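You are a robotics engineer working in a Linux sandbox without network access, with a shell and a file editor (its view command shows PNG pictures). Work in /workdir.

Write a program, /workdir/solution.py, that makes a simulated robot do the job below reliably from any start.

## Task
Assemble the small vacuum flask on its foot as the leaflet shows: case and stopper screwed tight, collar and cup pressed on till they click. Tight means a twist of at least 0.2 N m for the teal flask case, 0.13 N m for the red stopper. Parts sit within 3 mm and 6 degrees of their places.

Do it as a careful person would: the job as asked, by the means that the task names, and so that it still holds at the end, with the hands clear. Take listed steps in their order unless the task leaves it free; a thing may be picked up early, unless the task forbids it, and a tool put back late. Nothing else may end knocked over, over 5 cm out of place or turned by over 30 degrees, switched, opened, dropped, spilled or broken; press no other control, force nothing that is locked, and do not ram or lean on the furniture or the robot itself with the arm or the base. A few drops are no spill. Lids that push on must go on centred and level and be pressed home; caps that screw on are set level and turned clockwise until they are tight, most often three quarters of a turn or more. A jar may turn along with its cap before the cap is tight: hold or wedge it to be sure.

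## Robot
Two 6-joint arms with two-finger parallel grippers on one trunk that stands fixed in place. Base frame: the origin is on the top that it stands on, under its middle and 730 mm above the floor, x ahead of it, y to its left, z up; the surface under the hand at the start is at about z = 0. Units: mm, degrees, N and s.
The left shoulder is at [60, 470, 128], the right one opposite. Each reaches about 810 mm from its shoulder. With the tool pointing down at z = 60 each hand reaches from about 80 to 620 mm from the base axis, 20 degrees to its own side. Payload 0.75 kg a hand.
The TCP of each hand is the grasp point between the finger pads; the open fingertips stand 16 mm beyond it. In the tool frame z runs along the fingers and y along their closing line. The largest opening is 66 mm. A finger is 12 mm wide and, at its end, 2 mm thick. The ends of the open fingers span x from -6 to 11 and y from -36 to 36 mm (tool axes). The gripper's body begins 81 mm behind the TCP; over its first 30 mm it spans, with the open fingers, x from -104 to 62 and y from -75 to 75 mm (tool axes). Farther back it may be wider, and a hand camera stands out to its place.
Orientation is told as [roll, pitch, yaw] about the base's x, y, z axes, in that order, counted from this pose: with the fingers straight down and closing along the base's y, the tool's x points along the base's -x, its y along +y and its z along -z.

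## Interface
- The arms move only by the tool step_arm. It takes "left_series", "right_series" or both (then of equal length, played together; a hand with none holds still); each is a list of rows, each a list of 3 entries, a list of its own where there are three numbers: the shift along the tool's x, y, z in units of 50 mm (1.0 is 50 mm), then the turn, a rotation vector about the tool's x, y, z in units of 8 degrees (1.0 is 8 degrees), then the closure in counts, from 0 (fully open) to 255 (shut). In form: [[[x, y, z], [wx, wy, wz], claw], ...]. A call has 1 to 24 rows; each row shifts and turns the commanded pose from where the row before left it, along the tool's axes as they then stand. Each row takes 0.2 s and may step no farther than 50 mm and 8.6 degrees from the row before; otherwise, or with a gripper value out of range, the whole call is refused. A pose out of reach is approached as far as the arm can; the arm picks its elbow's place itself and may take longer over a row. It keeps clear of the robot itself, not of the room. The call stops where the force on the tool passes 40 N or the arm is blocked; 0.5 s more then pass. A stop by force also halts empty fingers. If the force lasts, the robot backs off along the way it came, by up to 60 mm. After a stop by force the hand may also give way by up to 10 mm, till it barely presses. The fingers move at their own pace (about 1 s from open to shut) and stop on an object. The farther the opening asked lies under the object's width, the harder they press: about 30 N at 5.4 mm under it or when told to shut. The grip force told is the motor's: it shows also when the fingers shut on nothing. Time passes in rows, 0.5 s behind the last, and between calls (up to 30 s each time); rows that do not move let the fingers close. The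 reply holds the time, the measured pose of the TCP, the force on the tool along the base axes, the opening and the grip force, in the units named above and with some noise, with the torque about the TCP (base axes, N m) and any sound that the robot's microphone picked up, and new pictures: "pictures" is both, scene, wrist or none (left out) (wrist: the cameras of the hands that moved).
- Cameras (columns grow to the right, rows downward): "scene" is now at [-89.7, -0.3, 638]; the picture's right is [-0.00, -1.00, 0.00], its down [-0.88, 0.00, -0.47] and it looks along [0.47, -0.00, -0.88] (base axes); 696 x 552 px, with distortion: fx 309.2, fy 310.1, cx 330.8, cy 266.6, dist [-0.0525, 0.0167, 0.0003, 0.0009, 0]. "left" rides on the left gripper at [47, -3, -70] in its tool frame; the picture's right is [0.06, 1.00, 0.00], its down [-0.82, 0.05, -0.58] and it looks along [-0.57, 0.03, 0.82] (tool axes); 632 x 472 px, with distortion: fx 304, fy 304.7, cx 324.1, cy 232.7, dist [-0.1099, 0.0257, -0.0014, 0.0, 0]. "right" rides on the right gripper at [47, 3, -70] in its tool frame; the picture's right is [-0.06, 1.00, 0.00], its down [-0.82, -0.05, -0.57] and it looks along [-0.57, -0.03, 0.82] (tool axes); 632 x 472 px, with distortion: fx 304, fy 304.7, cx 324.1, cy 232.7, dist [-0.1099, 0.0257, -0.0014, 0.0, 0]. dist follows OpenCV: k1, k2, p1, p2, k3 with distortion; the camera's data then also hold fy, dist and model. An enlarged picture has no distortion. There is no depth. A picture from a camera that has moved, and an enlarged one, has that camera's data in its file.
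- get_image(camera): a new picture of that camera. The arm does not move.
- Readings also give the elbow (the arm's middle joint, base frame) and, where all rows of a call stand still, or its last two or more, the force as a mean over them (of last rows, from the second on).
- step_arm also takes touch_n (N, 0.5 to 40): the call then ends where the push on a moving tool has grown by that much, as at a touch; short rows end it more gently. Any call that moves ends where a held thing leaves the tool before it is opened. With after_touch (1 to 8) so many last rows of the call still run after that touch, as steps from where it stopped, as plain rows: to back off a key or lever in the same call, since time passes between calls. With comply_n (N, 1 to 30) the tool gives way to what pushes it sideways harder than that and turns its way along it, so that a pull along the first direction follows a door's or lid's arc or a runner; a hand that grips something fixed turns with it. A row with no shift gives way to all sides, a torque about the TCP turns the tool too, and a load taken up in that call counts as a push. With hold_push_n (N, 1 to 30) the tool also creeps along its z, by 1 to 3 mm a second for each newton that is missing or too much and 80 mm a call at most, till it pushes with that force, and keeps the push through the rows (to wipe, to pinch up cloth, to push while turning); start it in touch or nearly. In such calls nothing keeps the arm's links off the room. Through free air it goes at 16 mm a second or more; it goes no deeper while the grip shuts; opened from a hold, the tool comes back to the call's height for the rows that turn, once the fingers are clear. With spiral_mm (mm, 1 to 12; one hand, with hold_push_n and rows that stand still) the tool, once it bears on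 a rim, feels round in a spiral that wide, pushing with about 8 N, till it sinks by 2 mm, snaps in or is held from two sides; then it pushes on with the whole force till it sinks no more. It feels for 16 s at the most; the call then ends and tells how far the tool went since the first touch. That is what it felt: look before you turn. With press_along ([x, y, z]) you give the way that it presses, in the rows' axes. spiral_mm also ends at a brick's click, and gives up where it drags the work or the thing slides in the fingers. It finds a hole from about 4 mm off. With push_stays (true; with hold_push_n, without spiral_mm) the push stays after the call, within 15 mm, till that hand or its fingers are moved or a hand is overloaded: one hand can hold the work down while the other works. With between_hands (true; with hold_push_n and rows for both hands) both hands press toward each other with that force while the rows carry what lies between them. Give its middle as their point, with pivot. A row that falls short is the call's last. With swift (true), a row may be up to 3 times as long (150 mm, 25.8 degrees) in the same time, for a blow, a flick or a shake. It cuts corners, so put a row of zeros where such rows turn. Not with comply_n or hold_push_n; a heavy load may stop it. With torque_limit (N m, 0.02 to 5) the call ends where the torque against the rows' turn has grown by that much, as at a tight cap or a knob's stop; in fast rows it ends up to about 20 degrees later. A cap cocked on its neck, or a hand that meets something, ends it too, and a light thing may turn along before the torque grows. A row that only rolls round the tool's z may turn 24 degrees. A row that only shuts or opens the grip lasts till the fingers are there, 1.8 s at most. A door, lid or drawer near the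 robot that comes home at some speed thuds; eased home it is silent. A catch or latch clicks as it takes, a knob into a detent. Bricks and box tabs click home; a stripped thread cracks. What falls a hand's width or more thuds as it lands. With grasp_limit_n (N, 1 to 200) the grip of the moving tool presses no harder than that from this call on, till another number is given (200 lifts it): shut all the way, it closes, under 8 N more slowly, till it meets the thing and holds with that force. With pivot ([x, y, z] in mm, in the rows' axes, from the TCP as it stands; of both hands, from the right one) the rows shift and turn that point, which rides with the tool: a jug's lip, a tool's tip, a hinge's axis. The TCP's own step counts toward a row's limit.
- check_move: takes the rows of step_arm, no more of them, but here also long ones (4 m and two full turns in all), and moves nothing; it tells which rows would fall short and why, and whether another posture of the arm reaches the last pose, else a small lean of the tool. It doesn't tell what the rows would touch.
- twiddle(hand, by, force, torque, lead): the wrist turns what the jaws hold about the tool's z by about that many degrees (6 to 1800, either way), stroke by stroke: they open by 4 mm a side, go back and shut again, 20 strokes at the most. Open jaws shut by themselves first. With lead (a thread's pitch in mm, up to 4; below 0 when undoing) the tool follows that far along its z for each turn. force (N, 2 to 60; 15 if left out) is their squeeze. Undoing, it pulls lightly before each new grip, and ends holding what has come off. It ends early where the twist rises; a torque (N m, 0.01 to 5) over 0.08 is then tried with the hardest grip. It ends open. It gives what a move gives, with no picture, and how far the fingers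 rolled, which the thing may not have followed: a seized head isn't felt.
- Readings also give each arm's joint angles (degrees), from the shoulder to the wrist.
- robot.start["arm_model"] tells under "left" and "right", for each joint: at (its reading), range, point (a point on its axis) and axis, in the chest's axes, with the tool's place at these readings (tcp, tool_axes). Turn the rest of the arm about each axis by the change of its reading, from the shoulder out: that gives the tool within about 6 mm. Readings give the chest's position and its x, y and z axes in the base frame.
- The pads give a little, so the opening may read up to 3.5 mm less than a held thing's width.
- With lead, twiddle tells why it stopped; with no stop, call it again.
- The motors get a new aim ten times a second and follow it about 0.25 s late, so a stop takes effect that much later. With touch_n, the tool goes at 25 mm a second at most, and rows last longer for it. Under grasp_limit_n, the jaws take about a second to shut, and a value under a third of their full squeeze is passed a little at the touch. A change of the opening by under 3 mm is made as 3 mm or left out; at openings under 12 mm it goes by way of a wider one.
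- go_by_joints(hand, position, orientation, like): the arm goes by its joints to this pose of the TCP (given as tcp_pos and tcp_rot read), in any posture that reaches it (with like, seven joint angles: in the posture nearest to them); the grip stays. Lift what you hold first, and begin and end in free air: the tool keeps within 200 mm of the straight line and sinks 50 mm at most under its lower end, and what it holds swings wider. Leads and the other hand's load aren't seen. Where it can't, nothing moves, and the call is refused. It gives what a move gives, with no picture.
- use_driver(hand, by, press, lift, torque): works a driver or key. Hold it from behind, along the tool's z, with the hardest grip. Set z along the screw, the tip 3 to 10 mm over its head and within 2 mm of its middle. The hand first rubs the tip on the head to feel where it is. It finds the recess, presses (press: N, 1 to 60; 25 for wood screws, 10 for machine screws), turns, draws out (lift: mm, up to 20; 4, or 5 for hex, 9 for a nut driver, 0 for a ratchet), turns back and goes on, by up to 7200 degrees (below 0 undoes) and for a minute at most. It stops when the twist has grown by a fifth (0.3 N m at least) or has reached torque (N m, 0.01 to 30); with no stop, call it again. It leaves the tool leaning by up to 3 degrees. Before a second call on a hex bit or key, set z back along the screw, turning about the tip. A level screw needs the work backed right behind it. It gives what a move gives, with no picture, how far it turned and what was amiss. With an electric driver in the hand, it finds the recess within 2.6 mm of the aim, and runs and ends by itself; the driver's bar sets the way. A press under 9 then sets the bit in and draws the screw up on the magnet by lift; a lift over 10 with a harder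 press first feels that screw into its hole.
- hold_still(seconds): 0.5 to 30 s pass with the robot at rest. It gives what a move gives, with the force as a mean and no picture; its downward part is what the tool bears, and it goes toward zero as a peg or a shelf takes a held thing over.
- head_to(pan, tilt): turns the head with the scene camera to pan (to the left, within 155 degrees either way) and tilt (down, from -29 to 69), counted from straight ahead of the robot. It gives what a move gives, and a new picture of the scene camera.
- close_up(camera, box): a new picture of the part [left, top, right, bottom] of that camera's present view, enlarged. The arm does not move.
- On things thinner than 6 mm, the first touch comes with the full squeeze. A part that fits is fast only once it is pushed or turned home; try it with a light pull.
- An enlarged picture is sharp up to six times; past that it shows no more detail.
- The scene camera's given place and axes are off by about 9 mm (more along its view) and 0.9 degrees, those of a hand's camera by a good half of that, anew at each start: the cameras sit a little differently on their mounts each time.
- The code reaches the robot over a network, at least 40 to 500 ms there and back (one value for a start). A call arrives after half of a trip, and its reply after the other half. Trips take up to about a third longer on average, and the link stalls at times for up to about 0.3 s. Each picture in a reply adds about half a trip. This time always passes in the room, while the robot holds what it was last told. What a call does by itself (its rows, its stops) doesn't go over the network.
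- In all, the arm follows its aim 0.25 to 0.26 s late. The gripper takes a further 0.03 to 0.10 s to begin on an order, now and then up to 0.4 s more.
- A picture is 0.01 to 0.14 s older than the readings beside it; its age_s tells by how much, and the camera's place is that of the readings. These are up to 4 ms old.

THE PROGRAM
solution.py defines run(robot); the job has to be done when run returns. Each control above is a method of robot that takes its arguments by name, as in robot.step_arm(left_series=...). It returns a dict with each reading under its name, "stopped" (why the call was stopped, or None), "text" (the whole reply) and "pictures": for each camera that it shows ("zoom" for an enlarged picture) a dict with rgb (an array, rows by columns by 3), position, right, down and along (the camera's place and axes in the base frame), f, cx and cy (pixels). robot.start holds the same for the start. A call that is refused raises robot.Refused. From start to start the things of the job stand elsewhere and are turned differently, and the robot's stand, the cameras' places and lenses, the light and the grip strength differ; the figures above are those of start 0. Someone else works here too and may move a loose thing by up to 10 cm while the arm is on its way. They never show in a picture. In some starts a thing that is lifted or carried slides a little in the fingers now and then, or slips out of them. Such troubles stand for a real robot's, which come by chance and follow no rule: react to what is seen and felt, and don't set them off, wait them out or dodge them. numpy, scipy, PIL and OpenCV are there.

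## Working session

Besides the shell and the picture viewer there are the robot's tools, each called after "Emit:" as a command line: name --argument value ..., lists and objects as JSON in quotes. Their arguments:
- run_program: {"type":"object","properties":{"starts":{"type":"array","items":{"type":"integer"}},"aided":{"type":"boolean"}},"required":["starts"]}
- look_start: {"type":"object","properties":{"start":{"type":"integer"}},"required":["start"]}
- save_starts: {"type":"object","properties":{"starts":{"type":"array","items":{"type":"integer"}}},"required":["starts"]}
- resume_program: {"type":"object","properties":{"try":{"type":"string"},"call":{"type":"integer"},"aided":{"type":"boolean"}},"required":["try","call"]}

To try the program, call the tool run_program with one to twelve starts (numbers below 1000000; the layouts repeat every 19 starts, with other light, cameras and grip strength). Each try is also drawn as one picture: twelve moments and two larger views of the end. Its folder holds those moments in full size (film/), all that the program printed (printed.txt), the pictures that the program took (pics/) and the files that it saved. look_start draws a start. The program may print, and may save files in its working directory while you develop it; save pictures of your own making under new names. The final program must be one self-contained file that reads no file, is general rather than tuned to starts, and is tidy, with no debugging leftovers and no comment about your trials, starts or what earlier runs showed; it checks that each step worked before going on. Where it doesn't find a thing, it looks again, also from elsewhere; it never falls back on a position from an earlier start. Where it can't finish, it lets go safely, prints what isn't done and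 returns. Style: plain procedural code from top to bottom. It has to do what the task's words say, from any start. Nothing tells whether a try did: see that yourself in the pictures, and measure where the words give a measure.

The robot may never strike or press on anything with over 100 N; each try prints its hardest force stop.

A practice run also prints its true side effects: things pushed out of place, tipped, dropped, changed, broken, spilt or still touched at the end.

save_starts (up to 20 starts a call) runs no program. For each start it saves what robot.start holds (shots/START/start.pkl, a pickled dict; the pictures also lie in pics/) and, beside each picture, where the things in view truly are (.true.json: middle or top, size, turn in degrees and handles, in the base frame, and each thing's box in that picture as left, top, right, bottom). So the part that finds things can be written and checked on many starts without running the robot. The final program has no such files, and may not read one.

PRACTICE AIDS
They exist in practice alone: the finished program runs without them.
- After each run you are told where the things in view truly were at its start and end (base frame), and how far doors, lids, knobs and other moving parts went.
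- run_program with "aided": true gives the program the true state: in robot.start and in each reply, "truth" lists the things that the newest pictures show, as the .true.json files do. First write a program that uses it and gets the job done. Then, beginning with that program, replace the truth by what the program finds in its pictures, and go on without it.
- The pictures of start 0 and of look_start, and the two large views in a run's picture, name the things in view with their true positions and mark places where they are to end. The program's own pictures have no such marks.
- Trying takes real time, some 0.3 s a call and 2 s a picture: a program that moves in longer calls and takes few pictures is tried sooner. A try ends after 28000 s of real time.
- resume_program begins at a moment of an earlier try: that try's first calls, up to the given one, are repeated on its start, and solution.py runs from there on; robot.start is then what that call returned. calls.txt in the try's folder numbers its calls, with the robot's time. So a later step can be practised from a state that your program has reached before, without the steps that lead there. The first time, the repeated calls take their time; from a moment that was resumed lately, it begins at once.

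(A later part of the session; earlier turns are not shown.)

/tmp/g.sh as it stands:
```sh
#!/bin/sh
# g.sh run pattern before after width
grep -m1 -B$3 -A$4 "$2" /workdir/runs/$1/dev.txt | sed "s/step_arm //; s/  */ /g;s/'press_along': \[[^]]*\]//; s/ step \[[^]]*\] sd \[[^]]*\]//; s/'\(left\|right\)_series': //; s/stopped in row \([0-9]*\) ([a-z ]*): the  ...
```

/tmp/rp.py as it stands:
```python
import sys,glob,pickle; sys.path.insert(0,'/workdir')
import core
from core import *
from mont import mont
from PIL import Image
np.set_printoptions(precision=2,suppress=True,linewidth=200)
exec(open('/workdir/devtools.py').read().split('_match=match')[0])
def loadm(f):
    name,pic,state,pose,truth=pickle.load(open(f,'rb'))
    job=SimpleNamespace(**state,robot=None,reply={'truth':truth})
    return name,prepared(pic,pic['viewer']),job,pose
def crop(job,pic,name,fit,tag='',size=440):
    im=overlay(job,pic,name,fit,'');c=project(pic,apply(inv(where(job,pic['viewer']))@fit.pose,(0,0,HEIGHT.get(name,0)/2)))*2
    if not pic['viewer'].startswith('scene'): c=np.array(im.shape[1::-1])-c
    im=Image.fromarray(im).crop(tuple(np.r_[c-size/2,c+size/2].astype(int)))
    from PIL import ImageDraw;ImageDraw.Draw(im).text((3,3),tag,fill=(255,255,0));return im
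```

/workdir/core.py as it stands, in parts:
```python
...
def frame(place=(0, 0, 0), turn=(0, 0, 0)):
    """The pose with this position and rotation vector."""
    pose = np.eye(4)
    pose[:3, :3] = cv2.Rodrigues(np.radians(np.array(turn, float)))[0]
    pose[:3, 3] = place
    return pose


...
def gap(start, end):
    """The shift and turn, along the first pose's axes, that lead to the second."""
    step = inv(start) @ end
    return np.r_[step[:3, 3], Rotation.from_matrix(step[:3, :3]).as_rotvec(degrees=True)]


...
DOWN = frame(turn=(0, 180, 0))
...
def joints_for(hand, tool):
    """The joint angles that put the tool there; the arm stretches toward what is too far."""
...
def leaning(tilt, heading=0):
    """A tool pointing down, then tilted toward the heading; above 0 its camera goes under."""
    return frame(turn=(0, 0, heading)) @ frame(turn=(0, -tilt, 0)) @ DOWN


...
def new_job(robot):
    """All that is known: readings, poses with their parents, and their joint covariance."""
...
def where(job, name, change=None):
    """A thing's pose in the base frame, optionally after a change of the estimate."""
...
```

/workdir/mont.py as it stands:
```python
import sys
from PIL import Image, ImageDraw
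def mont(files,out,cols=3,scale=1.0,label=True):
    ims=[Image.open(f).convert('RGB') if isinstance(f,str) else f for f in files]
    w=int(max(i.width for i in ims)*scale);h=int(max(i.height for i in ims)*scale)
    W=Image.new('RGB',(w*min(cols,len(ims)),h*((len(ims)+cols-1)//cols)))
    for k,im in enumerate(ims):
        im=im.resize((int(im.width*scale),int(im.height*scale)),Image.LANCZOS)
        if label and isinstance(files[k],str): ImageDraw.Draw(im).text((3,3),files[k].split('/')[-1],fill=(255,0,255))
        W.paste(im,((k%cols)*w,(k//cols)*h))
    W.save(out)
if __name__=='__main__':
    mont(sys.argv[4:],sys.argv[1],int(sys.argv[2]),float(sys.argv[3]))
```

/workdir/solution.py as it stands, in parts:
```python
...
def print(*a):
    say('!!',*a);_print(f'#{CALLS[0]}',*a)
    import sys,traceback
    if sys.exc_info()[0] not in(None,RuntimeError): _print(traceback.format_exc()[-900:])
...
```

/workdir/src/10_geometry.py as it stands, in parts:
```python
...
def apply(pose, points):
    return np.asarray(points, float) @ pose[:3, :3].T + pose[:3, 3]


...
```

Emit:
run_program --starts '[49,42,38,39,40,41]'

```text
start 49: the program ran to its end; ended at 1280 s after 627 calls; force stops 0; side effects: none; picture: runs/042_start49/film.png
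truly, at the start (base frame, mm): black liner cushion middle [438.0, 195.0, 10.0], turned -3.0 degrees; silvered glass liner middle [301.0, 190.0, 24.0], turned -32.0 degrees; orange shoulder ring middle [190.0, 195.0, 7.0], turned 155.0 degrees; white mouth seal middle [411.0, -57.0, 6.0], turned -137.0 degrees; teal flask case middle [391.0, -193.0, 24.0], turned -180.0 degrees; cream pouring collar middle [428.0, 66.0, 11.0], turned 49.0 degrees; red stopper middle [261.0, -100.0, 15.0], turned -53.0 degrees; cream cup middle [139.0, 43.0, 29.0], turned -112.0 degrees; flask foot middle [300.0, 30.0, 16.0], turned -90.0 degrees; flask leaflet middle [624.0, 30.0, 133.0], turned -90.0 degrees
truly, at the end (base frame, mm): teal flask case middle [307.0, 39.0, 105.0], turned -128.0 degrees; cream cup middle [300.0, 30.0, 194.0], turned -56.0 degrees; burnt flower die middle [270.0, 640.0, 16.0], turned -90.0 degrees; silver foil guide middle [310.0, 820.0, 40.0], turned -90.0 degrees; new flower die middle [310.0, 820.0, 32.0], turned -90.0 degrees; black die frame middle [310.0, 820.0, 29.0], turned -90.0 degrees
#627 The flask is assembled.

start 42: the program ran to its end; ended at 1040 s after 625 calls; force stops 0; side effects: none; picture: runs/042_start42/film.png
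truly, at the start (base frame, mm): black liner cushion middle [241.0, -145.0, 10.0], turned 88.0 degrees; silvered glass liner middle [391.0, 288.0, 24.0], turned -127.0 degrees; orange shoulder ring middle [281.0, -32.0, 7.0], turned -81.0 degrees; white mouth seal middle [201.0, 391.0, 6.0], turned -88.0 degrees; teal flask case middle [107.0, -135.0, 24.0], turned -36.0 degrees; cream pouring collar middle [360.0, -44.0, 11.0], turned 59.0 degrees; red stopper middle [414.0, 73.0, 15.0], turned -51.0 degrees; cream cup middle [335.0, -280.0, 29.0], turned 68.0 degrees; flask foot middle [250.0, 80.0, 16.0], turned -90.0 degrees; flask leaflet middle [574.0, 80.0, 133.0], turned -90.0 degrees
truly, at the end (base frame, mm): teal flask case middle [252.0, 92.0, 105.0], turned -99.0 degrees; cream pouring collar middle [250.0, 80.0, 193.0], turned -5.0 degrees; red stopper middle [250.0, 80.0, 203.0], turned -123.0 degrees; cream cup middle [250.0, 80.0, 195.0], turned 39.0 degrees; burnt flower die middle [220.0, 690.0, 16.0], turned -90.0 degrees
#108 Trouble: the cushion is not where it was.
#625 The flask is assembled.

start 38: the program ran to its end; ended at 1396 s after 800 calls; force stops 0; side effects: none; picture: runs/042_start38/film.png
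truly, at the start (base frame, mm): black liner cushion middle [226.0, 178.0, 10.0], turned -175.0 degrees; silvered glass liner middle [260.0, 303.0, 24.0], turned 67.0 degrees; orange shoulder ring middle [93.0, 129.0, 7.0], turned -72.0 degrees; white mouth seal middle [108.0, 38.0, 6.0], turned -49.0 degrees; teal flask case middle [379.0, -123.0, 24.0], turned -6.0 degrees; cream pouring collar middle [251.0, -195.0, 11.0], turned -10.0 degrees; red stopper middle [420.0, 24.0, 15.0], turned -72.0 degrees; cream cup middle [272.0, -320.0, 29.0], turned -162.0 degrees; flask foot middle [250.0, 30.0, 16.0], turned -90.0 degrees; flask leaflet middle [575.0, -8.0, 133.0], turned -89.0 degrees
truly, at the end (base frame, mm): teal flask case middle [255.0, 41.0, 105.0], turned -115.0 degrees; cream cup middle [250.0, 30.0, 194.0], turned 119.0 degrees; burnt flower die middle [220.0, 640.0, 16.0], turned -90.0 degrees
#144 Trouble: the fingers missed the ring.
#214 Trouble: the fingers missed the seal.
#233 Trouble: the fingers missed the seal.
#262 Trouble: the fingers missed the seal.
#651 Trouble: the cup slipped out of the fingers.
#800 The flask is assembled.

start 39: the program ran to its end; ended at 1101 s after 642 calls; force stops 0; side effects: none; picture: runs/042_start39/film.png
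truly, at the start (base frame, mm): black liner cushion middle [110.0, 10.0, 10.0], turned -40.0 degrees; silvered glass liner middle [177.0, -197.0, 24.0], turned 69.0 degrees; orange shoulder ring middle [405.0, 88.0, 7.0], turned -3.0 degrees; white mouth seal middle [275.0, 54.0, 6.0], turned 91.0 degrees; teal flask case middle [357.0, -205.0, 24.0], turned 160.0 degrees; cream pouring collar middle [220.0, 121.0, 11.0], turned -83.0 degrees; red stopper middle [121.0, -99.0, 15.0], turned 75.0 degrees; cream cup middle [199.0, -399.0, 29.0], turned -149.0 degrees; flask foot middle [250.0, -20.0, 16.0], turned -90.0 degrees; flask leaflet middle [574.0, -20.0, 133.0], turned -90.0 degrees
truly, at the end (base frame, mm): teal flask case middle [256.0, -10.0, 105.0], turned -121.0 degrees; cream pouring collar middle [250.0, -20.0, 193.0], turned -140.0 degrees; red stopper middle [250.0, -20.0, 203.0], turned -48.0 degrees; cream cup middle [250.0, -20.0, 194.0], turned 126.0 degrees; burnt flower die middle [220.0, 590.0, 16.0], turned -90.0 degrees; silver foil guide middle [260.0, 770.0, 40.0], turned -90.0 degrees; new flower die middle [260.0, 770.0, 32.0], turned -90.0 degrees; black die frame middle [260.0, 770.0, 29.0], turned -90.0 degrees
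#201 Trouble: the seal sits badly in the fingers.
#642 The flask is assembled.

start 40: the program ran to its end; ended at 740 s after 328 calls; force stops 1, the hardest at 43 N; side effects: fl liner broken; picture: runs/042_start40/film.png
truly, at the start (base frame, mm): black liner cushion middle [62.0, 321.0, 10.0], turned 40.0 degrees; silvered glass liner middle [9.0, 139.0, 24.0], turned -155.0 degrees; orange shoulder ring middle [241.0, 352.0, 7.0], turned 143.0 degrees; white mouth seal middle [378.0, 136.0, 6.0], turned -18.0 degrees; teal flask case middle [299.0, -254.0, 24.0], turned 91.0 degrees; cream pouring collar middle [310.0, 26.0, 11.0], turned -71.0 degrees; red stopper middle [225.0, -119.0, 15.0], turned 145.0 degrees; cream cup middle [48.0, -263.0, 29.0], turned 99.0 degrees; flask leaflet middle [524.0, 30.0, 133.0], turned -90.0 degrees; flask foot middle [200.0, 30.0, 16.0], turned -90.0 degrees
truly, at the end (base frame, mm): black liner cushion middle [200.0, 31.0, 27.0], turned 110.0 degrees; silvered glass liner middle [-9035.0, -289.0, -60731.0], turned 166.0 degrees; orange shoulder ring middle [241.0, 352.0, 7.0], turned 143.0 degrees; white mouth seal middle [378.0, 136.0, 6.0], turned -18.0 degrees; teal flask case middle [299.0, -254.0, 24.0], turned 91.0 degrees; cream pouring collar middle [310.0, 26.0, 11.0], turned -71.0 degrees; red stopper middle [225.0, -119.0, 15.0], turned 145.0 degrees; cream cup middle [48.0, -263.0, 29.0], turned 99.0 degrees; burnt flower die middle [170.0, 640.0, 16.0], turned -90.0 degrees; silver foil guide middle [210.0, 820.0, 40.0], turned -90.0 degrees; black die frame middle [210.0, 820.0, 29.0], turned -90.0 degrees
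#97 Trouble: the left arm was stopped: stopped in row 1 (left hand): the force on the tool passed its limit at 43 N (the readings are from after the stop); the commanded pose is now the measured one.
#116 Trouble: the liner slipped out of the fingers.
#130 The liner has left its place.
#136 Trouble: the liner is not in its seat.
#146 The liner has left its place.
#152 Trouble: the liner is not in its seat.
#162 The liner has left its place.
#168 Trouble: the liner is not in its seat.
#178 The liner has left its place.
#184 Trouble: the liner is not in its seat.
#194 The liner has left its place.
#200 Trouble: the liner is not in its seat.
#210 The liner has left its place.
#216 Trouble: the liner is not in its seat.
#226 The liner has left its place.
#232 Trouble: the liner is not in its seat.
#242 The liner has left its place.
#248 Trouble: the liner is not in its seat.
#258 The liner has left its place.
#264 Trouble: the liner is not in its seat.
#274 The liner has left its place.
#280 Trouble: the liner is not in its seat.
#290 The liner has left its place.
#296 Trouble: the liner is not in its seat.
#306 The liner has left its place.
#312 Trouble: the liner is not in its seat.
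#322 The liner has left its place.
#328 Trouble: the liner is not in its seat.
#328 Not done: liner, ring, seal, case, collar, stopper, cup.

start 41: the program ran to its end; ended at 1077 s after 629 calls; force stops 0; side effects: none; picture: runs/042_start41/film.png
truly, at the start (base frame, mm): black liner cushion middle [441.0, 0.0, 10.0], turned 153.0 degrees; silvered glass liner middle [157.0, 26.0, 24.0], turned 130.0 degrees; orange shoulder ring middle [323.0, 281.0, 7.0], turned -17.0 degrees; white mouth seal middle [294.0, 174.0, 6.0], turned -106.0 degrees; teal flask case middle [326.0, -214.0, 24.0], turned -159.0 degrees; cream pouring collar middle [200.0, 219.0, 11.0], turned 97.0 degrees; red stopper middle [448.0, -101.0, 15.0], turned -56.0 degrees; cream cup middle [174.0, -213.0, 29.0], turned 31.0 degrees; flask foot middle [300.0, 30.0, 16.0], turned -90.0 degrees; flask leaflet middle [595.0, -4.0, 133.0], turned -90.0 degrees
truly, at the end (base frame, mm): teal flask case middle [308.0, 39.0, 105.0], turned -131.0 degrees; cream cup middle [300.0, 30.0, 194.0], turned -52.0 degrees; burnt flower die middle [270.0, 640.0, 16.0], turned -90.0 degrees; silver foil guide middle [310.0, 820.0, 40.0], turned -90.0 degrees; black die frame middle [310.0, 820.0, 29.0], turned -90.0 degrees
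#238 Trouble: the case slipped out of the fingers.
#629 The flask is assembled.
```

```bash
cd /workdir; /tmp/g.sh 042_start40 "was stopped" 32 45 250 | head -120
```

```text
< lower 0.589382809223018 cpu 0.0
 #75 148.3s go_by_joints l {} at seat+[-0.3 -0.5 0.5] 1.4deg F [0.1, 0.2, 0.8] open 38.4 grip 5.5 
 #76 149.5s l {2} at [208.8 31.5 42.5] F [0.2, -0.2, 0.7] open 58.4 grip 0.0 
 #77 151.1s l {5} at [234.1 41.5 74.2] F [0.3, -0.3, -1.7] open 58.4 grip 0.0 
> inspect left cushion 0
 023@78 left foot share 0.68 n 345 surprise 1.9 
 024@78 left cushion share 0.57 n 307 surprise 1.0 
SEATED cushion 0 True [-0.4 0.4 0.4] 0.3 None
< inspect None cpu 0.3
< insert None cpu 3.0
 #79 156.4s l {18} at [250.4 467.9 281.4] F [2.0, 0.5, 1.6] open 58.4 grip 0.0 
< mount None cpu 6.1
> survey
< survey None cpu 0.4
> mount liner
> way_to_seat liner
< way_to_seat part=liner tilt=-90 width=29.5 shut=0 opening=40 back=90 cost=8.9 hand=left turn=230 cpu 0.4
> pick
 #84 159.7s l {2} at [248.6 469.2 280.6] F [2.3, 0.1, 0.8] open 39.6 grip 0.1 
 #85 163.6s l {16} at [ 48.6 227.7 88.8] F [1.0, 0.7, 1.5] open 39.6 grip 0.2 
 025@86 left liner share 0.58 n 222 surprise 2.5 
 #87 165.8s l {3} at [ 34.1 219.3 74.6] F [1.3, 0.0, 2.1] open 39.6 grip 0.1 
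 026@88 left liner share 0.65 n 222 surprise 0.2 
 #89 168.8s l {7} at [-12.9 197.5 35.6] F [-0.6, -0.6, 2.3] open 39.6 grip 0.0 
 #90 169.6s l {1} at [-13.7 197.3 32.6] F [0.2, 0.8, 3.2] open 40.0 grip 0.7 
 #91 170.4s l {1} at [-14.9 196.7 31.6] F [-0.6, 2.4, 7.5] open 40.8 grip 3.4 
 #92 171.2s l {1} at [-15.8 196.6 30.9] F [-3.6, 2.8, 11.8] open 41.2 grip 4.6 
 #93 172.0s l {1} at [-15.5 198.2 29. ] F [-4.1, 2.2, 12.9] open 41.2 grip 4.6 
 #94 172.8s l {1} at [-15.6 198.4 28.8] F [-3.3, 8.0, 26.1] open 40.8 grip 4.0 
 #95 173.6s l {1} at [-14.3 198.5 26.9] F [-6.0, 8.2, 24.4] open 36.4 grip 0.1 
 #96 174.4s l {1} at [-14.1 198.6 26.6] F [-4.7, 10.2, 30.4] open 36.0 grip 0.0 
 #97 175.7s l {1} at [-14.7 198.3 27.7] F [1.8, 0.2, 8.1] open 38.4 grip 0.1 stopped in row 1 (left hand): the force on the tool passed its limit at 43 N (the readings are from after the stop); the commanded pose is now the measured one stops so far:
!! Trouble: the left arm was stopped: stopped in row 1 (left hand): the force on the tool passed its limit at 43 N (the readings are from after the stop); the commanded pose is now the measured one.
 #98 176.5s go_by_joints l {} at [-14.3 198.4 27.3] F [-0.1, -0.1, -0.3] open 35.2 grip 0.0 stops so far: 1, the hardest at 43 N
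 #99 181.3s l {21} at [250.7 468.6 278.8] F [0.6, 0.0, -1.2] open 40.4 grip 0.1 stops so far: 1, the hardest at 43 N
> survey
< survey None cpu 1.2
> mount liner
> way_to_seat liner
< way_to_seat part=liner tilt=-70 width=29.5 shut=0 opening=40 back=90 cost=8.6 hand=left turn=230 cpu 0.6
> pick
 #104 184.5s l {2} at [250.8 469.9 280.4] F [0.9, -0.9, -2.3] open 40.4 grip 0.1 stops so far: 1, the hardest at 43 N
 #105 188.9s l {19} at [ 51.7 235.6 86.8] F [2.0, 0.4, 1.5] open 40.4 grip 0.0 stops so far: 1, the hardest at 43 N
 027@106 left liner share 0.54 n 221 surprise 2.4 
 #107 191.3s l {3} at [ 40.5 226.7 70.4] F [1.5, -0.5, 1.7] open 40.4 grip 0.0 stops so far: 1, the hardest at 43 N
 028@108 left liner share 0.54 n 222 surprise 0.8 
 #109 194.3s l {7} at [ -4.3 196.1 34.3] F [-0.1, 3.1, 1.5] open 40.4 grip 0.1 stops so far: 1, the hardest at 43 N
 #110 195.3s l {1} at [ -5.2 193.6 35.5] F [-0.5, 1.7, 0.4] open 40.4 grip 0.1 stops so far: 1, the hardest at 43 N
 #111 196.1s l {1} at [ -5.2 192.9 34.3] F [-0.5, 0.1, 0.8] open 40.4 grip 0.1 stops so far: 1, the hardest at 43 N
 #112 196.9s l {1} at [ -5.2 194.1 32.6] F [0.6, 0.1, 0.5] open 40.4 grip 0.0 stops so far: 1, the hardest at 43 N
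 #113 197.7s l {1} at [ -5.2 194.5 30.1] F [0.3, 0.4, 1.3] open 40.4 grip 0.0 stops so far: 1, the hardest at 43 N
 #114 199.1s l {2, 'grasp_limit_n': 25} at [ -5.3 194.4 29.7] F [0.7, 0.8, 2.7] open 29.2 grip 22.5 stops so far: 1, the hardest at 43 N
 029@115 left liner share 0.80 n 188 surprise 1.5 
LOST 116 stopped in row 4 (left hand): the held thing left the tool; the commanded pose is now the measured one None [('left', array([ -6., 196., 63.]), 6.4), ('right', array([ 247., -470., 280.]), 66.0)]
!! Trouble: the liner slipped out of the fingers.
 #117 205.3s l {2} at [ -5.9 196.2 62.5] F [1.1, 0.3, -0.9] open 18.4 grip 0.1 heard: crash | stops so far: 1, the hardest at 43 N
 #118 206.9s l {5} at [ 22.5 217.6 87.3] F [0.0, 0.1, -2.2] open 18.4 grip 0.1 stops so far: 1, the hardest at 43 N
 #119 207.7s go_by_joints l {} at [ 22.8 217.9 87.3] F [-0.1, -0.6, 0.1] open 18.4 grip 0.0 stops so far: 1, the hardest at 43 N
 #120 212.1s l {19} at [251.8 468.1 279.6] F [0.9, -0.1, -1.5] open 18.4 grip 0.0 stops so far: 1, the hardest at 43 N
> survey
> seen_closely liner
 #125 217.9s l {16} at [204.6 74. 252.8] F [-1.8, 3.0, -2.1] open 18.4 grip 0.1 stops so far: 1, the hardest at 43 N
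 030@126 left liner share 0.13 n 223 surprise 0.9 
 #127 222.8s l {16} at [251.3 468.8 277.6] F [2.6, 0.4, 1.3] open 18.4 grip 0.0 stops so far: 1, the hardest at 43 N
 #128 227.1s r {18} at [206.7 -15.8 253.1] F [-1.8, -4.9, -1.9] open 66.0 grip 0.0 stops so far: 1, the hardest at 43 N
 031@129 right liner share 0.24 n 225 surprise 1.1 
 #130 232.8s r {20} at [ 250.9 -469.1 277.9] F [2.0, -0.3, 1.2] open 66.0 grip 0.0 stops so far: 1, the hardest at 43 N
< seen_closely False cpu 0.7
!! The liner has left its place.
< survey None cpu 3.3
> mount liner
SEATED liner 0 True [0. 0. 0.] 0.0 None
> seen_closely liner
 #131 237.9s l {16} at [205.6 73.5 251.2] F [-2.0, 1.8, -1.7] open 18.4 grip 0.0 stops so far: 1, the hardest at 43 N
 032@132 left liner share 0.14 n 223 surprise 1.5 
 #133 242.9s l {16} at [250.7 469.2 279.3] F [2.2, -0.1, 1.0] open 18.4 grip 0.0 stops so far: 1, the hardest at 43 N
 #134 247.4s r {19} at [205.7 -14.9 254. ] F [-0.6, -3.7, -1.3] open 66.0 grip 0.1 stops so far: 1, the hardest at 43 N
 033@135 right liner share 0.19 n 225 surprise 1.8 
```

View /workdir/runs/042_start40/film.png

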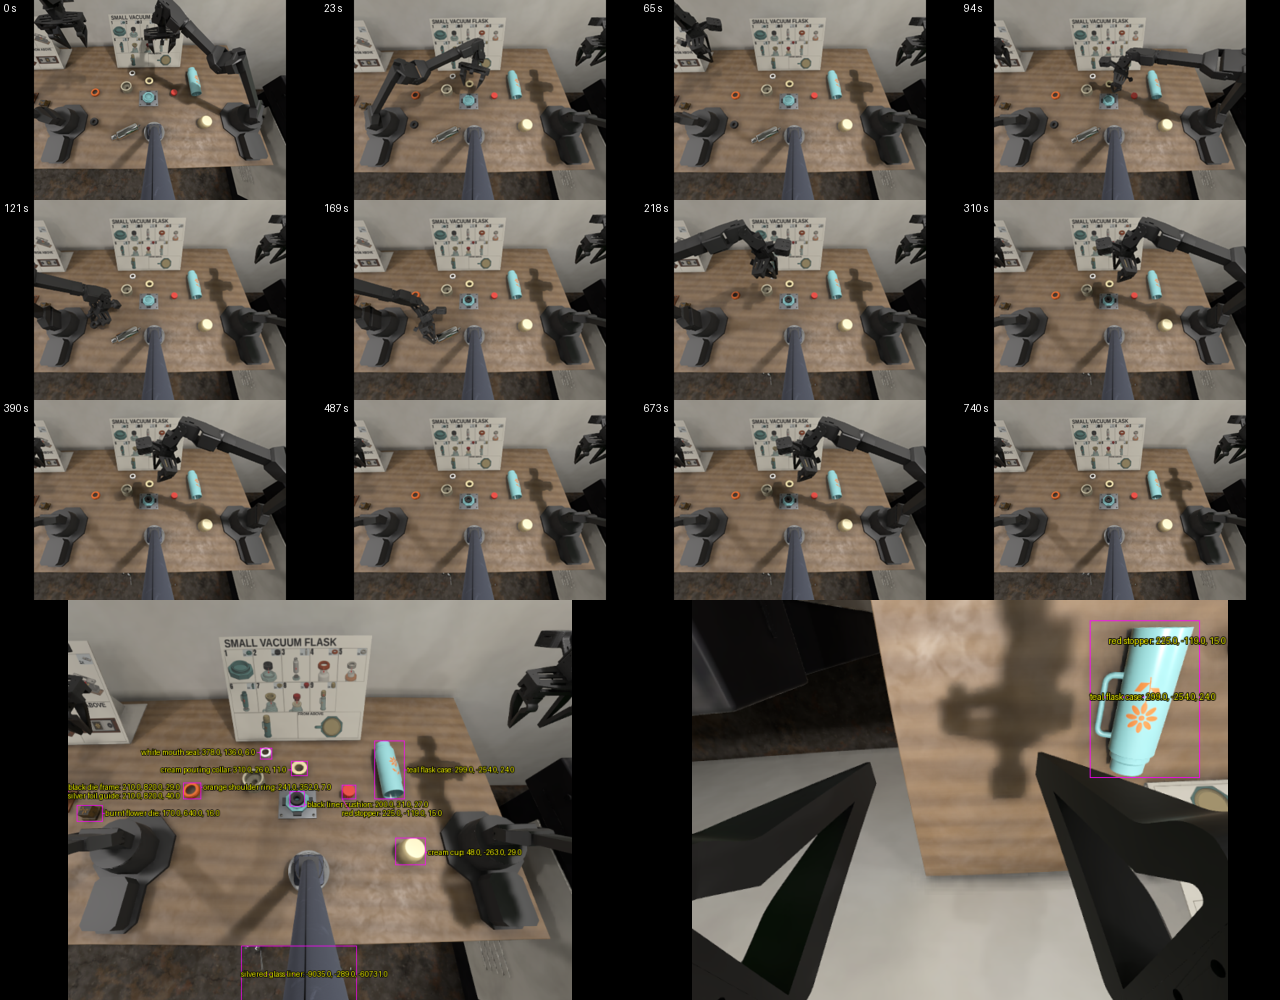

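```bash
cd /workdir; cat > /tmp/probe2.py <<'E'

def run(robot):
    np.set_printoptions(precision=1,suppress=True,linewidth=200)
    job=new_job(robot)
    h='left'
    for tilt,head in((0,0),(0,-58),(0,122),(0,-90),(20,32),(-20,32),(-30,32),(30,32)):
      for p in((9,139,40),):
        tool=frame(p)@leaning(tilt,head)
        g=gap(job.tool[h],tool)
        r=robot.check_move(left_series=[[(g[:3]/50).tolist(),(g[3:]/8).tolist(),0]])
        print(p,tilt,head,joints_for(h,tool),r['text'][:420].replace('\n',' | '))
E
cat core.py /tmp/probe2.py > solution.py; grep -n "pick\|way_to_seat\|way_to_table\|!!" runs/035_start2/dev.txt | head -12; /tmp/g.sh 035_start2 "part=liner" 0 32 200 | head -50
```

```text
46:> way_to_seat cushion
47:< way_to_seat part=cushion tilt=-40 width=40 shut=0 opening=58 back=42 cost=1.6 hand=left turn=310 cpu 0.4
48:> pick
60:< pick None cpu 1.3
108:> way_to_seat liner
109:< way_to_seat part=liner tilt=-90 width=29.5 shut=0 opening=40 back=90 cost=8.9 hand=left turn=230 cpu 0.4
110:> pick
122:< pick None cpu 3.7
170:> way_to_seat ring
171:< way_to_seat part=ring tilt=-20 width=51 shut=0 opening=66 back=46 cost=1.5 hand=left turn=330 cpu 1.5
172:> pick
176:!! Trouble: the ring is not where it was.
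< way_to_seat part=liner tilt=-90 width=29.5 shut=0 opening=40 back=90 cost=8.9 hand=left turn=230 cpu 0.4
> pick
 #85 181.8s l {2} at [248.1 470.1 280.4] F [1.4, 0.2, 1.0] open 39.6 grip 0.0 
 #86 186.1s l {17} at [ 47.5 225.4 88.7] F [0.1, 0.0, 1.0] open 39.6 grip 0.0 
 025@87 left liner share 0.66 n 220 surprise 2.7 est-true [-2.11 -0.67 -2.01] tilt 89.8/90
 #88 188.7s l {2} at [ 35.2 218.8 74.3] F [0.0, -0.6, 1.9] open 39.6 grip 0.1 
 026@89 left liner share 0.67 n 221 surprise 0.3 est-true [-1.88 -1.61 -0.45] tilt 90.1/90
 #90 192.3s l {7} at [-11. 196.2 32.5] F [1.3, 0.2, 0.8] open 39.6 grip 0.0 
 #91 193.4s l {1} at [-12.1 196.5 29.3] F [1.0, -0.7, 1.0] open 39.6 grip 0.1 
 #92 195.0s l {2, 'grasp_limit_n': 25} at [-12.5 196.7 29. ] F [2.0, -0.4, 3.5] open 28.6 grip 23.6 
 027@93 left liner share 0.66 n 154 surprise 1.4 est-true [-0.94 -1.95 -0.47] tilt 90.5/90
 #94 199.5s l {4} at [-13.3 199.2 60.9] F [-1.2, 0.0, -2.1] open 28.6 grip 23.3 
 028@95 left liner share 0.55 n 157 surprise 1.1 est-true [-1.28 -1.91 -0.31] tilt 89.7/90
< pick None cpu 3.7
> insert
 #96 208.0s l {20} at [230.9 35.8 250.7] F [-2.0, 2.7, 0.3] open 28.6 grip 23.3 
 029@97 left liner share 0.86 n 149 surprise 0.6 est-true [-2.39 -3.08 1.62] tilt 1.0/1
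 030@97 left foot share 0.78 n 144 surprise 1.0 est-true [-1.59 -3.01 -3.35] tilt 0.2/0
 031@97 left cushion share 0.68 n 193 surprise 0.8 est-true [-1.52 -2.1 0.37] tilt 0.4/0
 #98 212.5s l {2} at seat+[ 2.4 -1.1 37.2] 0.1deg F [0.3, -0.4, 0.6] open 28.5 grip 23.0 
 #99 213.8s l {2} at seat+[-0.3 -0.3 24. ] 0.1deg F [0.2, -0.2, 1.2] open 28.5 grip 22.7 
 #100 214.9s l {1} at seat+[-1.7 0.5 23.4] 0.4deg F [1.5, -1.5, -2.3] open 28.5 grip 23.0 
 #101 215.9s l {1} at seat+[-1.1 0.5 24.5] 0.3deg F [0.0, 0.7, -1.9] open 28.5 grip 22.9 
> lower left liner 18.5 1.2
 #102 217.0s l {1} at seat+[ 0.9 -0. 25.2] 0.5deg F [-0.8, 1.1, -3.7] open 28.5 grip 23.1 
 #103 218.1s l {1} at seat+[ 1.8 -0.7 24.2] 0.6deg F [-1.6, 1.8, 0.8] open 28.5 grip 22.9 
 #104 219.1s l {1} at seat+[ 1.6 -0.3 23.9] 0.6deg F [0.3, -1.1, -0.6] open 28.5 grip 22.9 
 #105 220.2s l {1} at seat+[-1. -0. 25.] 0.2deg F [-1.0, -0.2, -0.5] open 28.5 grip 23.1 
 #106 221.2s l {1} at seat+[-0.8 0.1 21.8] 0.2deg F [0.2, 0.0, -0.1] open 28.5 grip 22.6 
 #107 222.2s l {1} at seat+[-0.4 -0.3 18.2] 0.3deg F [0.2, -0.9, 0.7] open 28.5 grip 22.7 
< lower 18.2260118120669 cpu 0.0
 032@108 left liner share 0.78 n 155 surprise 2.0 est-true [-1.83 -2.14 1.51] tilt 0.8/1
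 033@108 left foot share 0.79 n 117 surprise 1.7 est-true [-2.68 -3.3 -3.11] tilt 0.2/0
```

Emit:
resume_program --try "042_start40" --call 0

```text
refused: call: 1 to 328 in that try
```

Emit:
resume_program --try "042_start40" --call 3

```text
start 40: the program crashed; ended at 4 s after 0 calls; force stops 0; side effects: none; picture: runs/043_start40/film.png
truly, at the start (base frame, mm): black liner cushion middle [62.0, 321.0, 10.0], turned 40.0 degrees; silvered glass liner middle [9.0, 139.0, 24.0], turned -155.0 degrees; orange shoulder ring middle [241.0, 352.0, 7.0], turned 143.0 degrees; white mouth seal middle [378.0, 136.0, 6.0], turned -18.0 degrees; teal flask case middle [299.0, -254.0, 24.0], turned 91.0 degrees; cream pouring collar middle [310.0, 26.0, 11.0], turned -71.0 degrees; red stopper middle [225.0, -119.0, 15.0], turned 145.0 degrees; cream cup middle [48.0, -263.0, 29.0], turned 99.0 degrees; flask leaflet middle [524.0, 30.0, 133.0], turned -90.0 degrees; flask foot middle [200.0, 30.0, 16.0], turned -90.0 degrees
truly, at the end (base frame, mm): black liner cushion middle [62.0, 321.0, 10.0], turned 40.0 degrees; silvered glass liner middle [9.0, 139.0, 24.0], turned -155.0 degrees; orange shoulder ring middle [241.0, 352.0, 7.0], turned 143.0 degrees; white mouth seal middle [378.0, 136.0, 6.0], turned -18.0 degrees; teal flask case middle [299.0, -254.0, 24.0], turned 91.0 degrees; cream pouring collar middle [310.0, 26.0, 11.0], turned -71.0 degrees; red stopper middle [225.0, -119.0, 15.0], turned 145.0 degrees; cream cup middle [48.0, -263.0, 29.0], turned 99.0 degrees; flask leaflet middle [524.0, 30.0, 133.0], turned -90.0 degrees; flask foot middle [200.0, 30.0, 16.0], turned -90.0 degrees; burnt flower die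 middle [170.0, 640.0, 16.0], turned -90.0 degrees; silver foil guide middle [210.0, 820.0, 40.0], turned -90.0 degrees; black die frame middle [210.0, 820.0, 29.0], turned -90.0 degrees
Traceback (most recent call last):
  File "solution.py", line 1957, in run
    job=new_job(robot)
  File "solution.py", line 239, in new_job
    mount = inv(job.tool[hand]) @ camera_pose(robot.start["pictures"][hand])
                                              ~~~~~~~~~~~~~~~~~~~~~~~^^^^^^
KeyError: 'left'
```

```bash
cd /workdir; ls runs | tail -3
```

```text
042_start42
042_start49
043_start40
```

```bash
cd /workdir; cat > /tmp/probe2.py <<'E'

def run(robot):
    np.set_printoptions(precision=1,suppress=True,linewidth=200)
    h='left';r=robot.start
    now=frame(r['left_tcp_pos']);now[:3,:3]=Rotation.from_euler('xyz',r['left_tcp_rot'],degrees=True).as_matrix()@DOWN[:3,:3]
    for tilt,head in((0,0),(0,-58),(-20,32),(-30,32),(-35,32),(-40,32)):
      for p in((9,139,40),):
        tool=frame(p)@leaning(tilt,head)
        g=gap(now,tool)
        r=robot.check_move(left_series=[[(g[:3]/50).tolist(),(g[3:]/8).tolist(),0]])
        print(p,tilt,head,joints_for(h,tool),r['text'][:520].replace('\n',' | '))
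E
cat core.py /tmp/probe2.py > solution.py
```

```text
(no output)
```

Emit:
resume_program --try "042_start40" --call 3

```text
start 40: the program ran to its end; ended at 5 s after 6 calls; force stops 0; side effects: none; picture: runs/044_start40/film.png
truly, at the start (base frame, mm): black liner cushion middle [62.0, 321.0, 10.0], turned 40.0 degrees; silvered glass liner middle [9.0, 139.0, 24.0], turned -155.0 degrees; orange shoulder ring middle [241.0, 352.0, 7.0], turned 143.0 degrees; white mouth seal middle [378.0, 136.0, 6.0], turned -18.0 degrees; teal flask case middle [299.0, -254.0, 24.0], turned 91.0 degrees; cream pouring collar middle [310.0, 26.0, 11.0], turned -71.0 degrees; red stopper middle [225.0, -119.0, 15.0], turned 145.0 degrees; cream cup middle [48.0, -263.0, 29.0], turned 99.0 degrees; flask leaflet middle [524.0, 30.0, 133.0], turned -90.0 degrees; flask foot middle [200.0, 30.0, 16.0], turned -90.0 degrees
truly, at the end (base frame, mm): black liner cushion middle [62.0, 321.0, 10.0], turned 40.0 degrees; silvered glass liner middle [9.0, 139.0, 24.0], turned -155.0 degrees; orange shoulder ring middle [241.0, 352.0, 7.0], turned 143.0 degrees; white mouth seal middle [378.0, 136.0, 6.0], turned -18.0 degrees; teal flask case middle [299.0, -254.0, 24.0], turned 91.0 degrees; cream pouring collar middle [310.0, 26.0, 11.0], turned -71.0 degrees; red stopper middle [225.0, -119.0, 15.0], turned 145.0 degrees; cream cup middle [48.0, -263.0, 29.0], turned 99.0 degrees; flask leaflet middle [524.0, 30.0, 133.0], turned -90.0 degrees; flask foot middle [200.0, 30.0, 16.0], turned -90.0 degrees; burnt flower die middle [170.0, 640.0, 16.0], turned -90.0 degrees; silver foil guide middle [210.0, 820.0, 40.0], turned -90.0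 degrees; black die frame middle [210.0, 820.0, 29.0], turned -90.0 degrees
(9, 139, 40) 0 0 [ 98.8   6.7 119.9  -0.   53.3  98.8] left hand would fall short: row 1 (row 1: the arm would meet the robot's body; short by 195.0 mm and 0.0 degrees; no clear posture reaches the last pose from here)
(9, 139, 40) 0 -58 [ 98.8   6.7 119.9  -0.   53.3  40.8] left hand would fall short: row 1 (row 1: the arm would meet the robot's body; short by 195.0 mm and 24.0 degrees; no clear posture reaches the last pose from here)
(9, 139, 40) -20 32 [ 88.6   1.9 129.4  26.5  41.3 101.7] left hand would fall short: row 1 (row 1: the arm would meet the robot's body; short by 116.0 mm and 10.0 degrees; no clear posture reaches the last pose from here; it does with the tool turned by [-16.0, 25.0, 0.0] degrees about the base axes)
(9, 139, 40) -30 32 [ 83.1   1.8 133.5  44.6  40.2  81.4] left hand would fall short: row 1 (row 1: the arm would meet the robot's body; short by 64.0 mm and 6.0 degrees; no clear posture reaches the last pose from here; it does with the tool turned by [-8.0, 13.0, 0.0] degrees about the base axes)
(9, 139, 40) -35 32 [ 80.3   2.4 135.2  53.6  41.3  71. ] left hand would fall short: row 1 (row 1: the arm would meet the robot's body; short by 36.0 mm and 4.0 degrees; no clear posture reaches the last pose from here; it does with the tool turned by [-8.0, 13.0, 0.0] degrees about the base axes)
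(9, 139, 40) -40 32 [ 77.6   3.5 136.8  61.9  43.4  61.2] left hand would fall short: row 1 (row 1: the arm would meet the robot's body; short by 7.0 mm and 1.0 degrees; no clear posture reaches the last pose from here; it does with the tool turned by [-13.0, 5.0, 7.0] degrees about the base axes)
```

```bash
cd /workdir; for f in runs/0[234]*/dev.txt; do grep -A1 "^LOST" $f | grep -v "^--" | paste - - | sed "s|^|${f:5:11} |; s/stopped in//; s/the commanded pose is now the measured one//; s/array//g; s/  */ /g; s/!! Trouble://; s/ out of the fingers.//; s/the held thing left the tool//" | cut -c1-190; done; python3 mont.py /tmp/m.png 3 0.4 runs/042_start40/m025_liner.jpg runs/042_start40/m026_liner.jpg runs/042_start40/m027_liner.jpg runs/042_start40/m028_liner.jpg runs/042_start40/m029_liner.jpg runs/035_start2/m027_liner.jpg; sed -n 112,119p runs/042_start40/calls.txt
```

```text
029_start0/ LOST 267 row 4 (left hand): ; None [('left', ([108., 51., 43.]), 16.7), ('right', ([ 244., -470., 281.]), 66.0)]	!! Trouble seal RuntimeError('the seal slipped)
036_start11 LOST 193 row 4 (left hand): ; None [('left', ([430., -44., 60.]), 0.0), ('right', ([ 246., -471., 280.]), 65.9)]	 the seal slipped
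036_start16 LOST 232 row 8 (left hand): ; thud [('left', ([355., 248., 174.]), 0.0), ('right', ([ 245., -469., 279.]), 65.5)]	 the seal slipped
036_start18 LOST 220 row 8 (right hand): ; None [('left', ([247., 469., 278.]), 26.9), ('right', ([ 428., -135., 189.]), 0.0)]	 the case slipped
036_start18 LOST 404 row 4 (right hand): ; None [('left', ([249., 472., 278.]), 60.5), ('right', ([ 283., -137., 148.]), 12.7)]	 the stopper slipped
036_start18 LOST 503 row 5 (right hand): ; None [('left', ([248., 472., 278.]), 60.5), ('right', ([ 284., -242., 182.]), 15.9)]	 the stopper slipped
037_start13 LOST 573 row 5 (right hand): ; None [('left', ([250., 472., 278.]), 65.5), ('right', ([ 332., -187., 171.]), 32.2)]	 the cup slipped
037_start17 LOST 59 row 7 (left hand): ; thud [('left', ([334., 38., 120.]), 11.5), ('right', ([ 249., -470., 283.]), 65.9)]	 the cushion slipped
037_start17 LOST 182 row 1 (left hand): ; None [('left', ([245., 94., 51.]), 41.8), ('right', ([ 248., -471., 283.]), 65.9)]	 the ring slipped
042_start38 LOST 651 row 6 (right hand): ; None [('left', ([247., 471., 280.]), 50.5), ('right', ([ 350., -205., 144.]), 33.8)]	 the cup slipped
042_start40 LOST 116 row 4 (left hand): ; None [('left', ([ -6., 196., 63.]), 6.4), ('right', ([ 247., -470., 280.]), 66.0)]	 the liner slipped
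042_start41 LOST 238 row 5 (right hand): ; None [('left', ([247., 469., 280.]), 26.9), ('right', ([ 292., -157., 184.]), 36.7)]	 the case slipped
112 196.9 s step_arm
113 197.7 s step_arm
114 199.1 s step_arm
115 199.9 s step_arm
116 204.1 s step_arm
117 205.3 s step_arm
118 206.9 s step_arm
119 207.7 s go_by_joints
```

View /tmp/m.png

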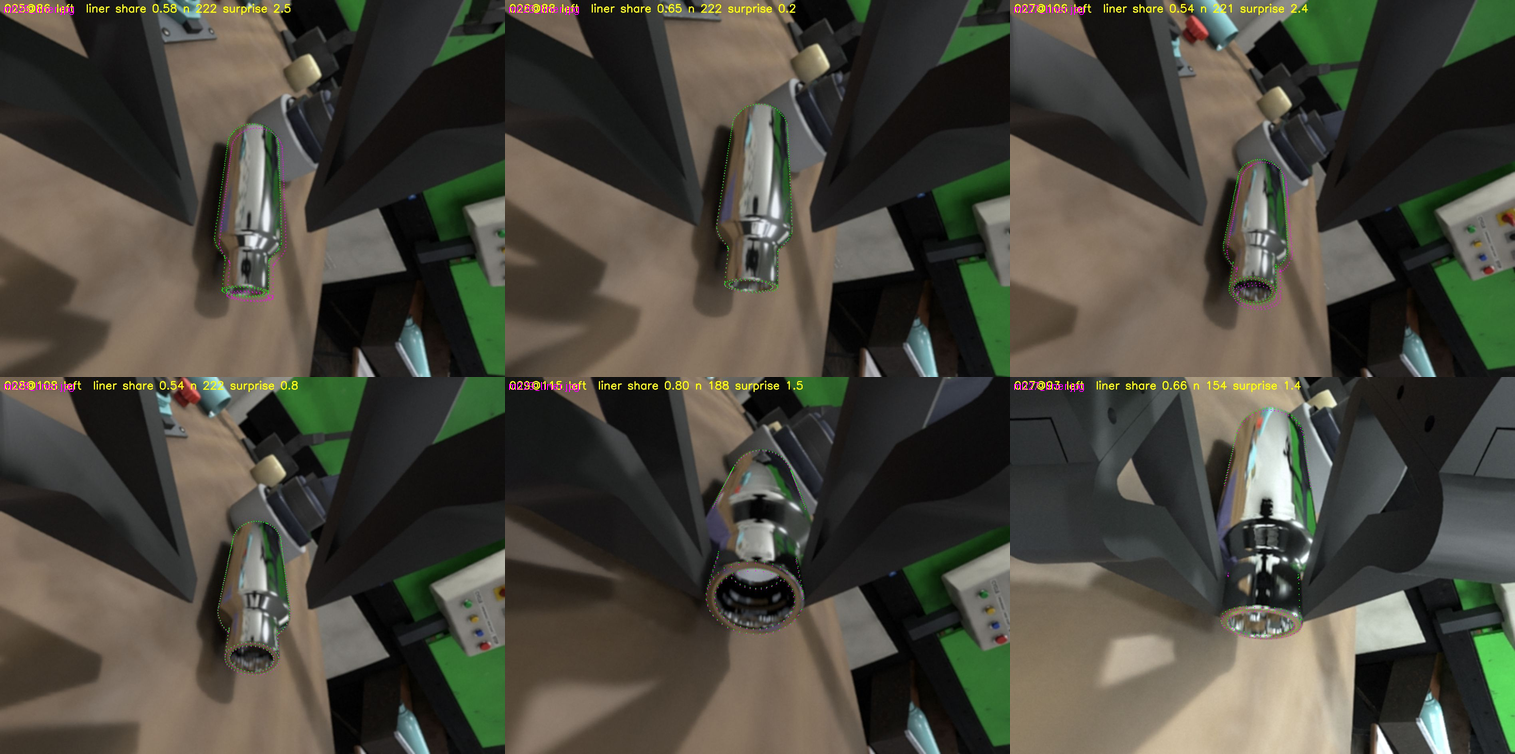

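```bash
cd /workdir; cat > /tmp/p3.py <<'E'
exec(open('/tmp/rp.py').read())
for f in ('runs/042_start40/m029_liner.pkl','runs/035_start2/m027_liner.pkl','runs/035_start2/m028_liner.pkl'):
    name,pic,job,pose=loadm(f)
    p=inv(where(job,'left'))@pose
    print(f,'neck in tool',apply(p,(0,0,141)),'axis',p[:3,2],'tool z',where(job,'left')[:3,2],'y',where(job,'left')[:3,1])
E
python3 /tmp/p3.py; for f in runs/03[4-7]*/dev.txt runs/042*/dev.txt; do grep "< way_to_seat part=\(liner\|case\)" $f | sed "s|< way_to_seat part=||; s/ shut=0//; s/ back=90//; s/ cpu.*//; s/width=/w/; s/opening=/o/; s/hand=//" | tr '\n' '|' | sed "s|^|${f:5:11} |" | cut -c1-230; echo; done
```

```text
runs/042_start40/m029_liner.pkl neck in tool [ 3.33 -0.03  8.68] axis [ 0.94 -0.01 -0.34] tool z [-0.66 -0.46 -0.6 ] y [ 0.63  0.1  -0.77]
runs/035_start2/m027_liner.pkl neck in tool [2.71 0.41 8.89] axis [1. 0. 0.] tool z [-0.69 -0.33 -0.64] y [ 0.58  0.27 -0.77]
runs/035_start2/m028_liner.pkl neck in tool [2.91 0.43 8.74] axis [1.   0.01 0.  ] tool z [-0.7  -0.31 -0.64] y [ 0.58  0.27 -0.77]
034_start10 liner tilt=-70 w47 o65 cost=0.9 left turn=180|case tilt=-80 w59 o66 cost=1.2 right turn=180|

034_start4/ liner tilt=-70 w47 o65 cost=0.9 left turn=180|liner tilt=-50 w47 o65 cost=1.3 left turn=180|case tilt=-90 w59 o66 cost=3.0 right turn=160|

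035_start1/ liner tilt=-70 w47 o65 cost=0.8 right turn=180|case tilt=-90 w59 o66 cost=1.3 right turn=180|

035_start2/ liner tilt=-90 w29.5 o40 cost=8.9 left turn=230|case tilt=-70 w59 o66 cost=0.8 right turn=180|

035_start3/ liner tilt=-70 w47 o65 cost=0.8 left turn=180|case tilt=-70 w59 o66 cost=0.7 right turn=180|

035_start5/ liner tilt=-70 w47 o65 cost=0.7 right turn=180|case tilt=-70 w59 o66 cost=1.4 right turn=180|

036_start11 liner tilt=-70 w47 o65 cost=1.8 left turn=180|case tilt=-80 w59 o66 cost=0.8 right turn=180|

036_start12 liner tilt=-70 w47 o65 cost=0.8 right turn=180|case tilt=-70 w59 o66 cost=0.6 right turn=180|

036_start13 liner tilt=-60 w47 o65 cost=2.2 right turn=190|case tilt=-70 w45 o63 cost=1.4 right turn=180|case tilt=-90 w59 o66 cost=0.9 right turn=180|

036_start14 liner tilt=-70 w47 o65 cost=0.9 left turn=180|case tilt=-90 w59 o66 cost=0.8 left turn=180|

036_start15 liner tilt=-80 w47 o57 cost=4.5 left turn=200|liner tilt=-90 w47 o65 cost=3.3 left turn=190|case tilt=-70 w59 o66 cost=0.5 right turn=180|

036_start16 liner tilt=-60 w47 o65 cost=1.2 right turn=180|liner tilt=-60 w47 o65 cost=1.2 right turn=180|case tilt=-70 w59 o66 cost=1.5 left turn=170|

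036_start17 liner tilt=-80 w47 o65 cost=1.3 left turn=180|case tilt=-70 w59 o66 cost=0.5 right turn=180|

036_start18 liner tilt=-70 w47 o65 cost=1.0 left turn=180|case tilt=-90 w59 o66 cost=1.0 right turn=180|case tilt=-90 w59 o66 cost=1.5 right turn=180|


037_start13 liner tilt=-60 w47 o65 cost=2.3 right turn=190|case tilt=-70 w45 o63 cost=1.4 right turn=180|

037_start15 liner tilt=-80 w47 o57 cost=4.5 left turn=200|case tilt=-70 w59 o66 cost=0.5 right turn=180|

037_start17 liner tilt=-80 w47 o65 cost=1.3 left turn=180|case tilt=-70 w59 o66 cost=0.5 right turn=180|

042_start38 liner tilt=-70 w47 o65 cost=2.1 left turn=180|case tilt=-70 w59 o66 cost=0.5 right turn=180|

042_start39 liner tilt=-70 w47 o65 cost=0.8 right turn=180|case tilt=-90 w59 o66 cost=1.3 right turn=180|

042_start40 liner tilt=-90 w29.5 o40 cost=8.9 left turn=230|liner tilt=-70 w29.5 o40 cost=8.6 left turn=230|

042_start41 liner tilt=-70 w47 o65 cost=0.8 left turn=180|case tilt=-70 w59 o66 cost=0.7 right turn=180|case tilt=-90 w59 o66 cost=0.9 right turn=180|

042_start42 liner tilt=-70 w47 o65 cost=0.9 left turn=180|liner tilt=-50 w47 o65 cost=1.3 left turn=180|case tilt=-90 w59 o66 cost=3.0 right turn=160|

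042_start49 liner tilt=-70 w47 o65 cost=1.8 left turn=180|case tilt=-80 w59 o66 cost=0.8 right turn=180|
```

```bash
cd /workdir; /tmp/g.sh 042_start38 "missed the ring" 16 6 200; echo; /tmp/g.sh 042_start38 "missed the seal" 14 1 200 | head -60
```

```text
> mount ring
> way_to_seat ring
< way_to_seat part=ring tilt=30 width=51 shut=0 opening=66 back=46 cost=1.9 hand=left turn=200 cpu 0.6
> pick
 #133 257.4s l {2} at [248.7 470.1 277.1] F [0.8, 0.9, -0.1] open 64.8 grip 0.0 
 #134 263.0s l {24} at [148.4 147.2 79.8] F [1.2, -0.6, 1.6] open 64.8 grip 0.1 
 #135 264.1s l {2} at [118.1 134.7 60.7] F [0.4, -0.7, 0.9] open 64.8 grip 0.0 
 037@136 left ring share 0.96 n 301 surprise 1.9 
 #137 266.5s l {3} at [107.8 131.4 41.5] F [0.3, -0.6, 1.7] open 64.8 grip 0.0 
 038@138 left ring share 0.92 n 302 surprise 1.8 
 #139 268.9s l {3} at [ 95.9 126.5 25.4] F [0.8, -1.2, 1.5] open 64.8 grip 0.1 
 #140 269.8s l {1} at [ 95.2 127.6 24. ] F [0.3, 0.4, 0.6] open 64.8 grip 0.0 
 #141 270.7s l {1} at [ 94.8 128.4 21.2] F [0.7, -0.4, 2.1] open 64.8 grip 0.0 
 #142 271.6s l {1} at [ 94.7 128.1 19.9] F [0.1, -0.2, 1.4] open 64.8 grip 0.0 
 #143 272.5s l {1} at [ 95. 127.9 19.2] F [2.6, 1.0, 10.8] open 65.1 grip 0.4 
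 #144 278.4s l {2, 'grasp_limit_n': 10} at [ 94.2 130. 19.1] F [0.6, 6.4, 15.0] open 56.7 grip 7.5 
!! Trouble: the fingers missed the ring.
 #145 279.7s l {2} at [ 96. 126.4 19.6] F [0.5, -2.9, 5.6] open 65.1 grip 0.1 
 #146 281.4s l {5} at [115.8 138.1 54.5] F [0.0, 0.6, -2.0] open 66.0 grip 0.0 
 #147 286.9s l {24} at [265.6 443.1 264.6] F [-0.7, -0.8, -2.6] open 66.0 grip 0.0 
 #148 288.0s l {2} at [250.1 469.8 278.9] F [0.6, 0.4, -2.4] open 66.0 grip 0.0 
> survey
< survey None cpu 0.5

 053@201 left seal share 0.64 n 244 surprise 0.9 
 #202 363.2s l {3} at [111.5 61.3 33.8] F [-0.9, 2.5, 1.6] open 26.7 grip 0.0 
 054@203 left seal share 0.65 n 213 surprise 0.8 
 #204 365.4s l {2} at [102. 53.1 21.3] F [-0.2, 2.1, 1.1] open 26.7 grip 0.0 
 #205 366.3s l {1} at [102. 50.2 21.7] F [-0.5, 2.4, 1.3] open 26.7 grip 0.1 
 #206 367.2s l {1} at [102.6 51.1 20.9] F [-0.8, 3.1, 0.3] open 26.7 grip 0.0 
 #207 368.1s l {1} at [102.2 50.6 18.8] F [-0.4, 0.9, 1.0] open 26.7 grip 0.1 
 #208 369.0s l {1} at [102.3 49.5 18.7] F [-0.2, 2.3, 4.8] open 26.4 grip 0.0 
 #209 369.9s l {1} at [102.4 48.9 18.1] F [-0.1, 1.9, 5.8] open 26.4 grip 0.0 
 #210 370.8s l {1} at [102.1 49.2 17.9] F [-1.6, -2.4, 10.9] open 27.0 grip 0.8 
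 #211 371.7s l {1} at [102.3 49.8 18. ] F [-1.3, -5.4, 10.5] open 27.6 grip 2.0 
 #212 372.6s l {1} at [102.2 50.3 18. ] F [-0.9, -7.1, 10.0] open 27.6 grip 2.3 
 #213 373.5s l {1} at [102.2 50.7 17.7] F [-0.7, -5.4, 11.2] open 27.6 grip 1.8 
 #214 376.6s l {2, 'grasp_limit_n': 10} at [102.9 52.8 16.7] F [-0.9, -2.7, 10.1] open 12.1 grip 10.5 
!! Trouble: the fingers missed the seal.
 #215 377.9s l {2} at [101.1 52.9 16.3] F [-1.6, -0.4, 7.9] open 23.9 grip 0.1 
```

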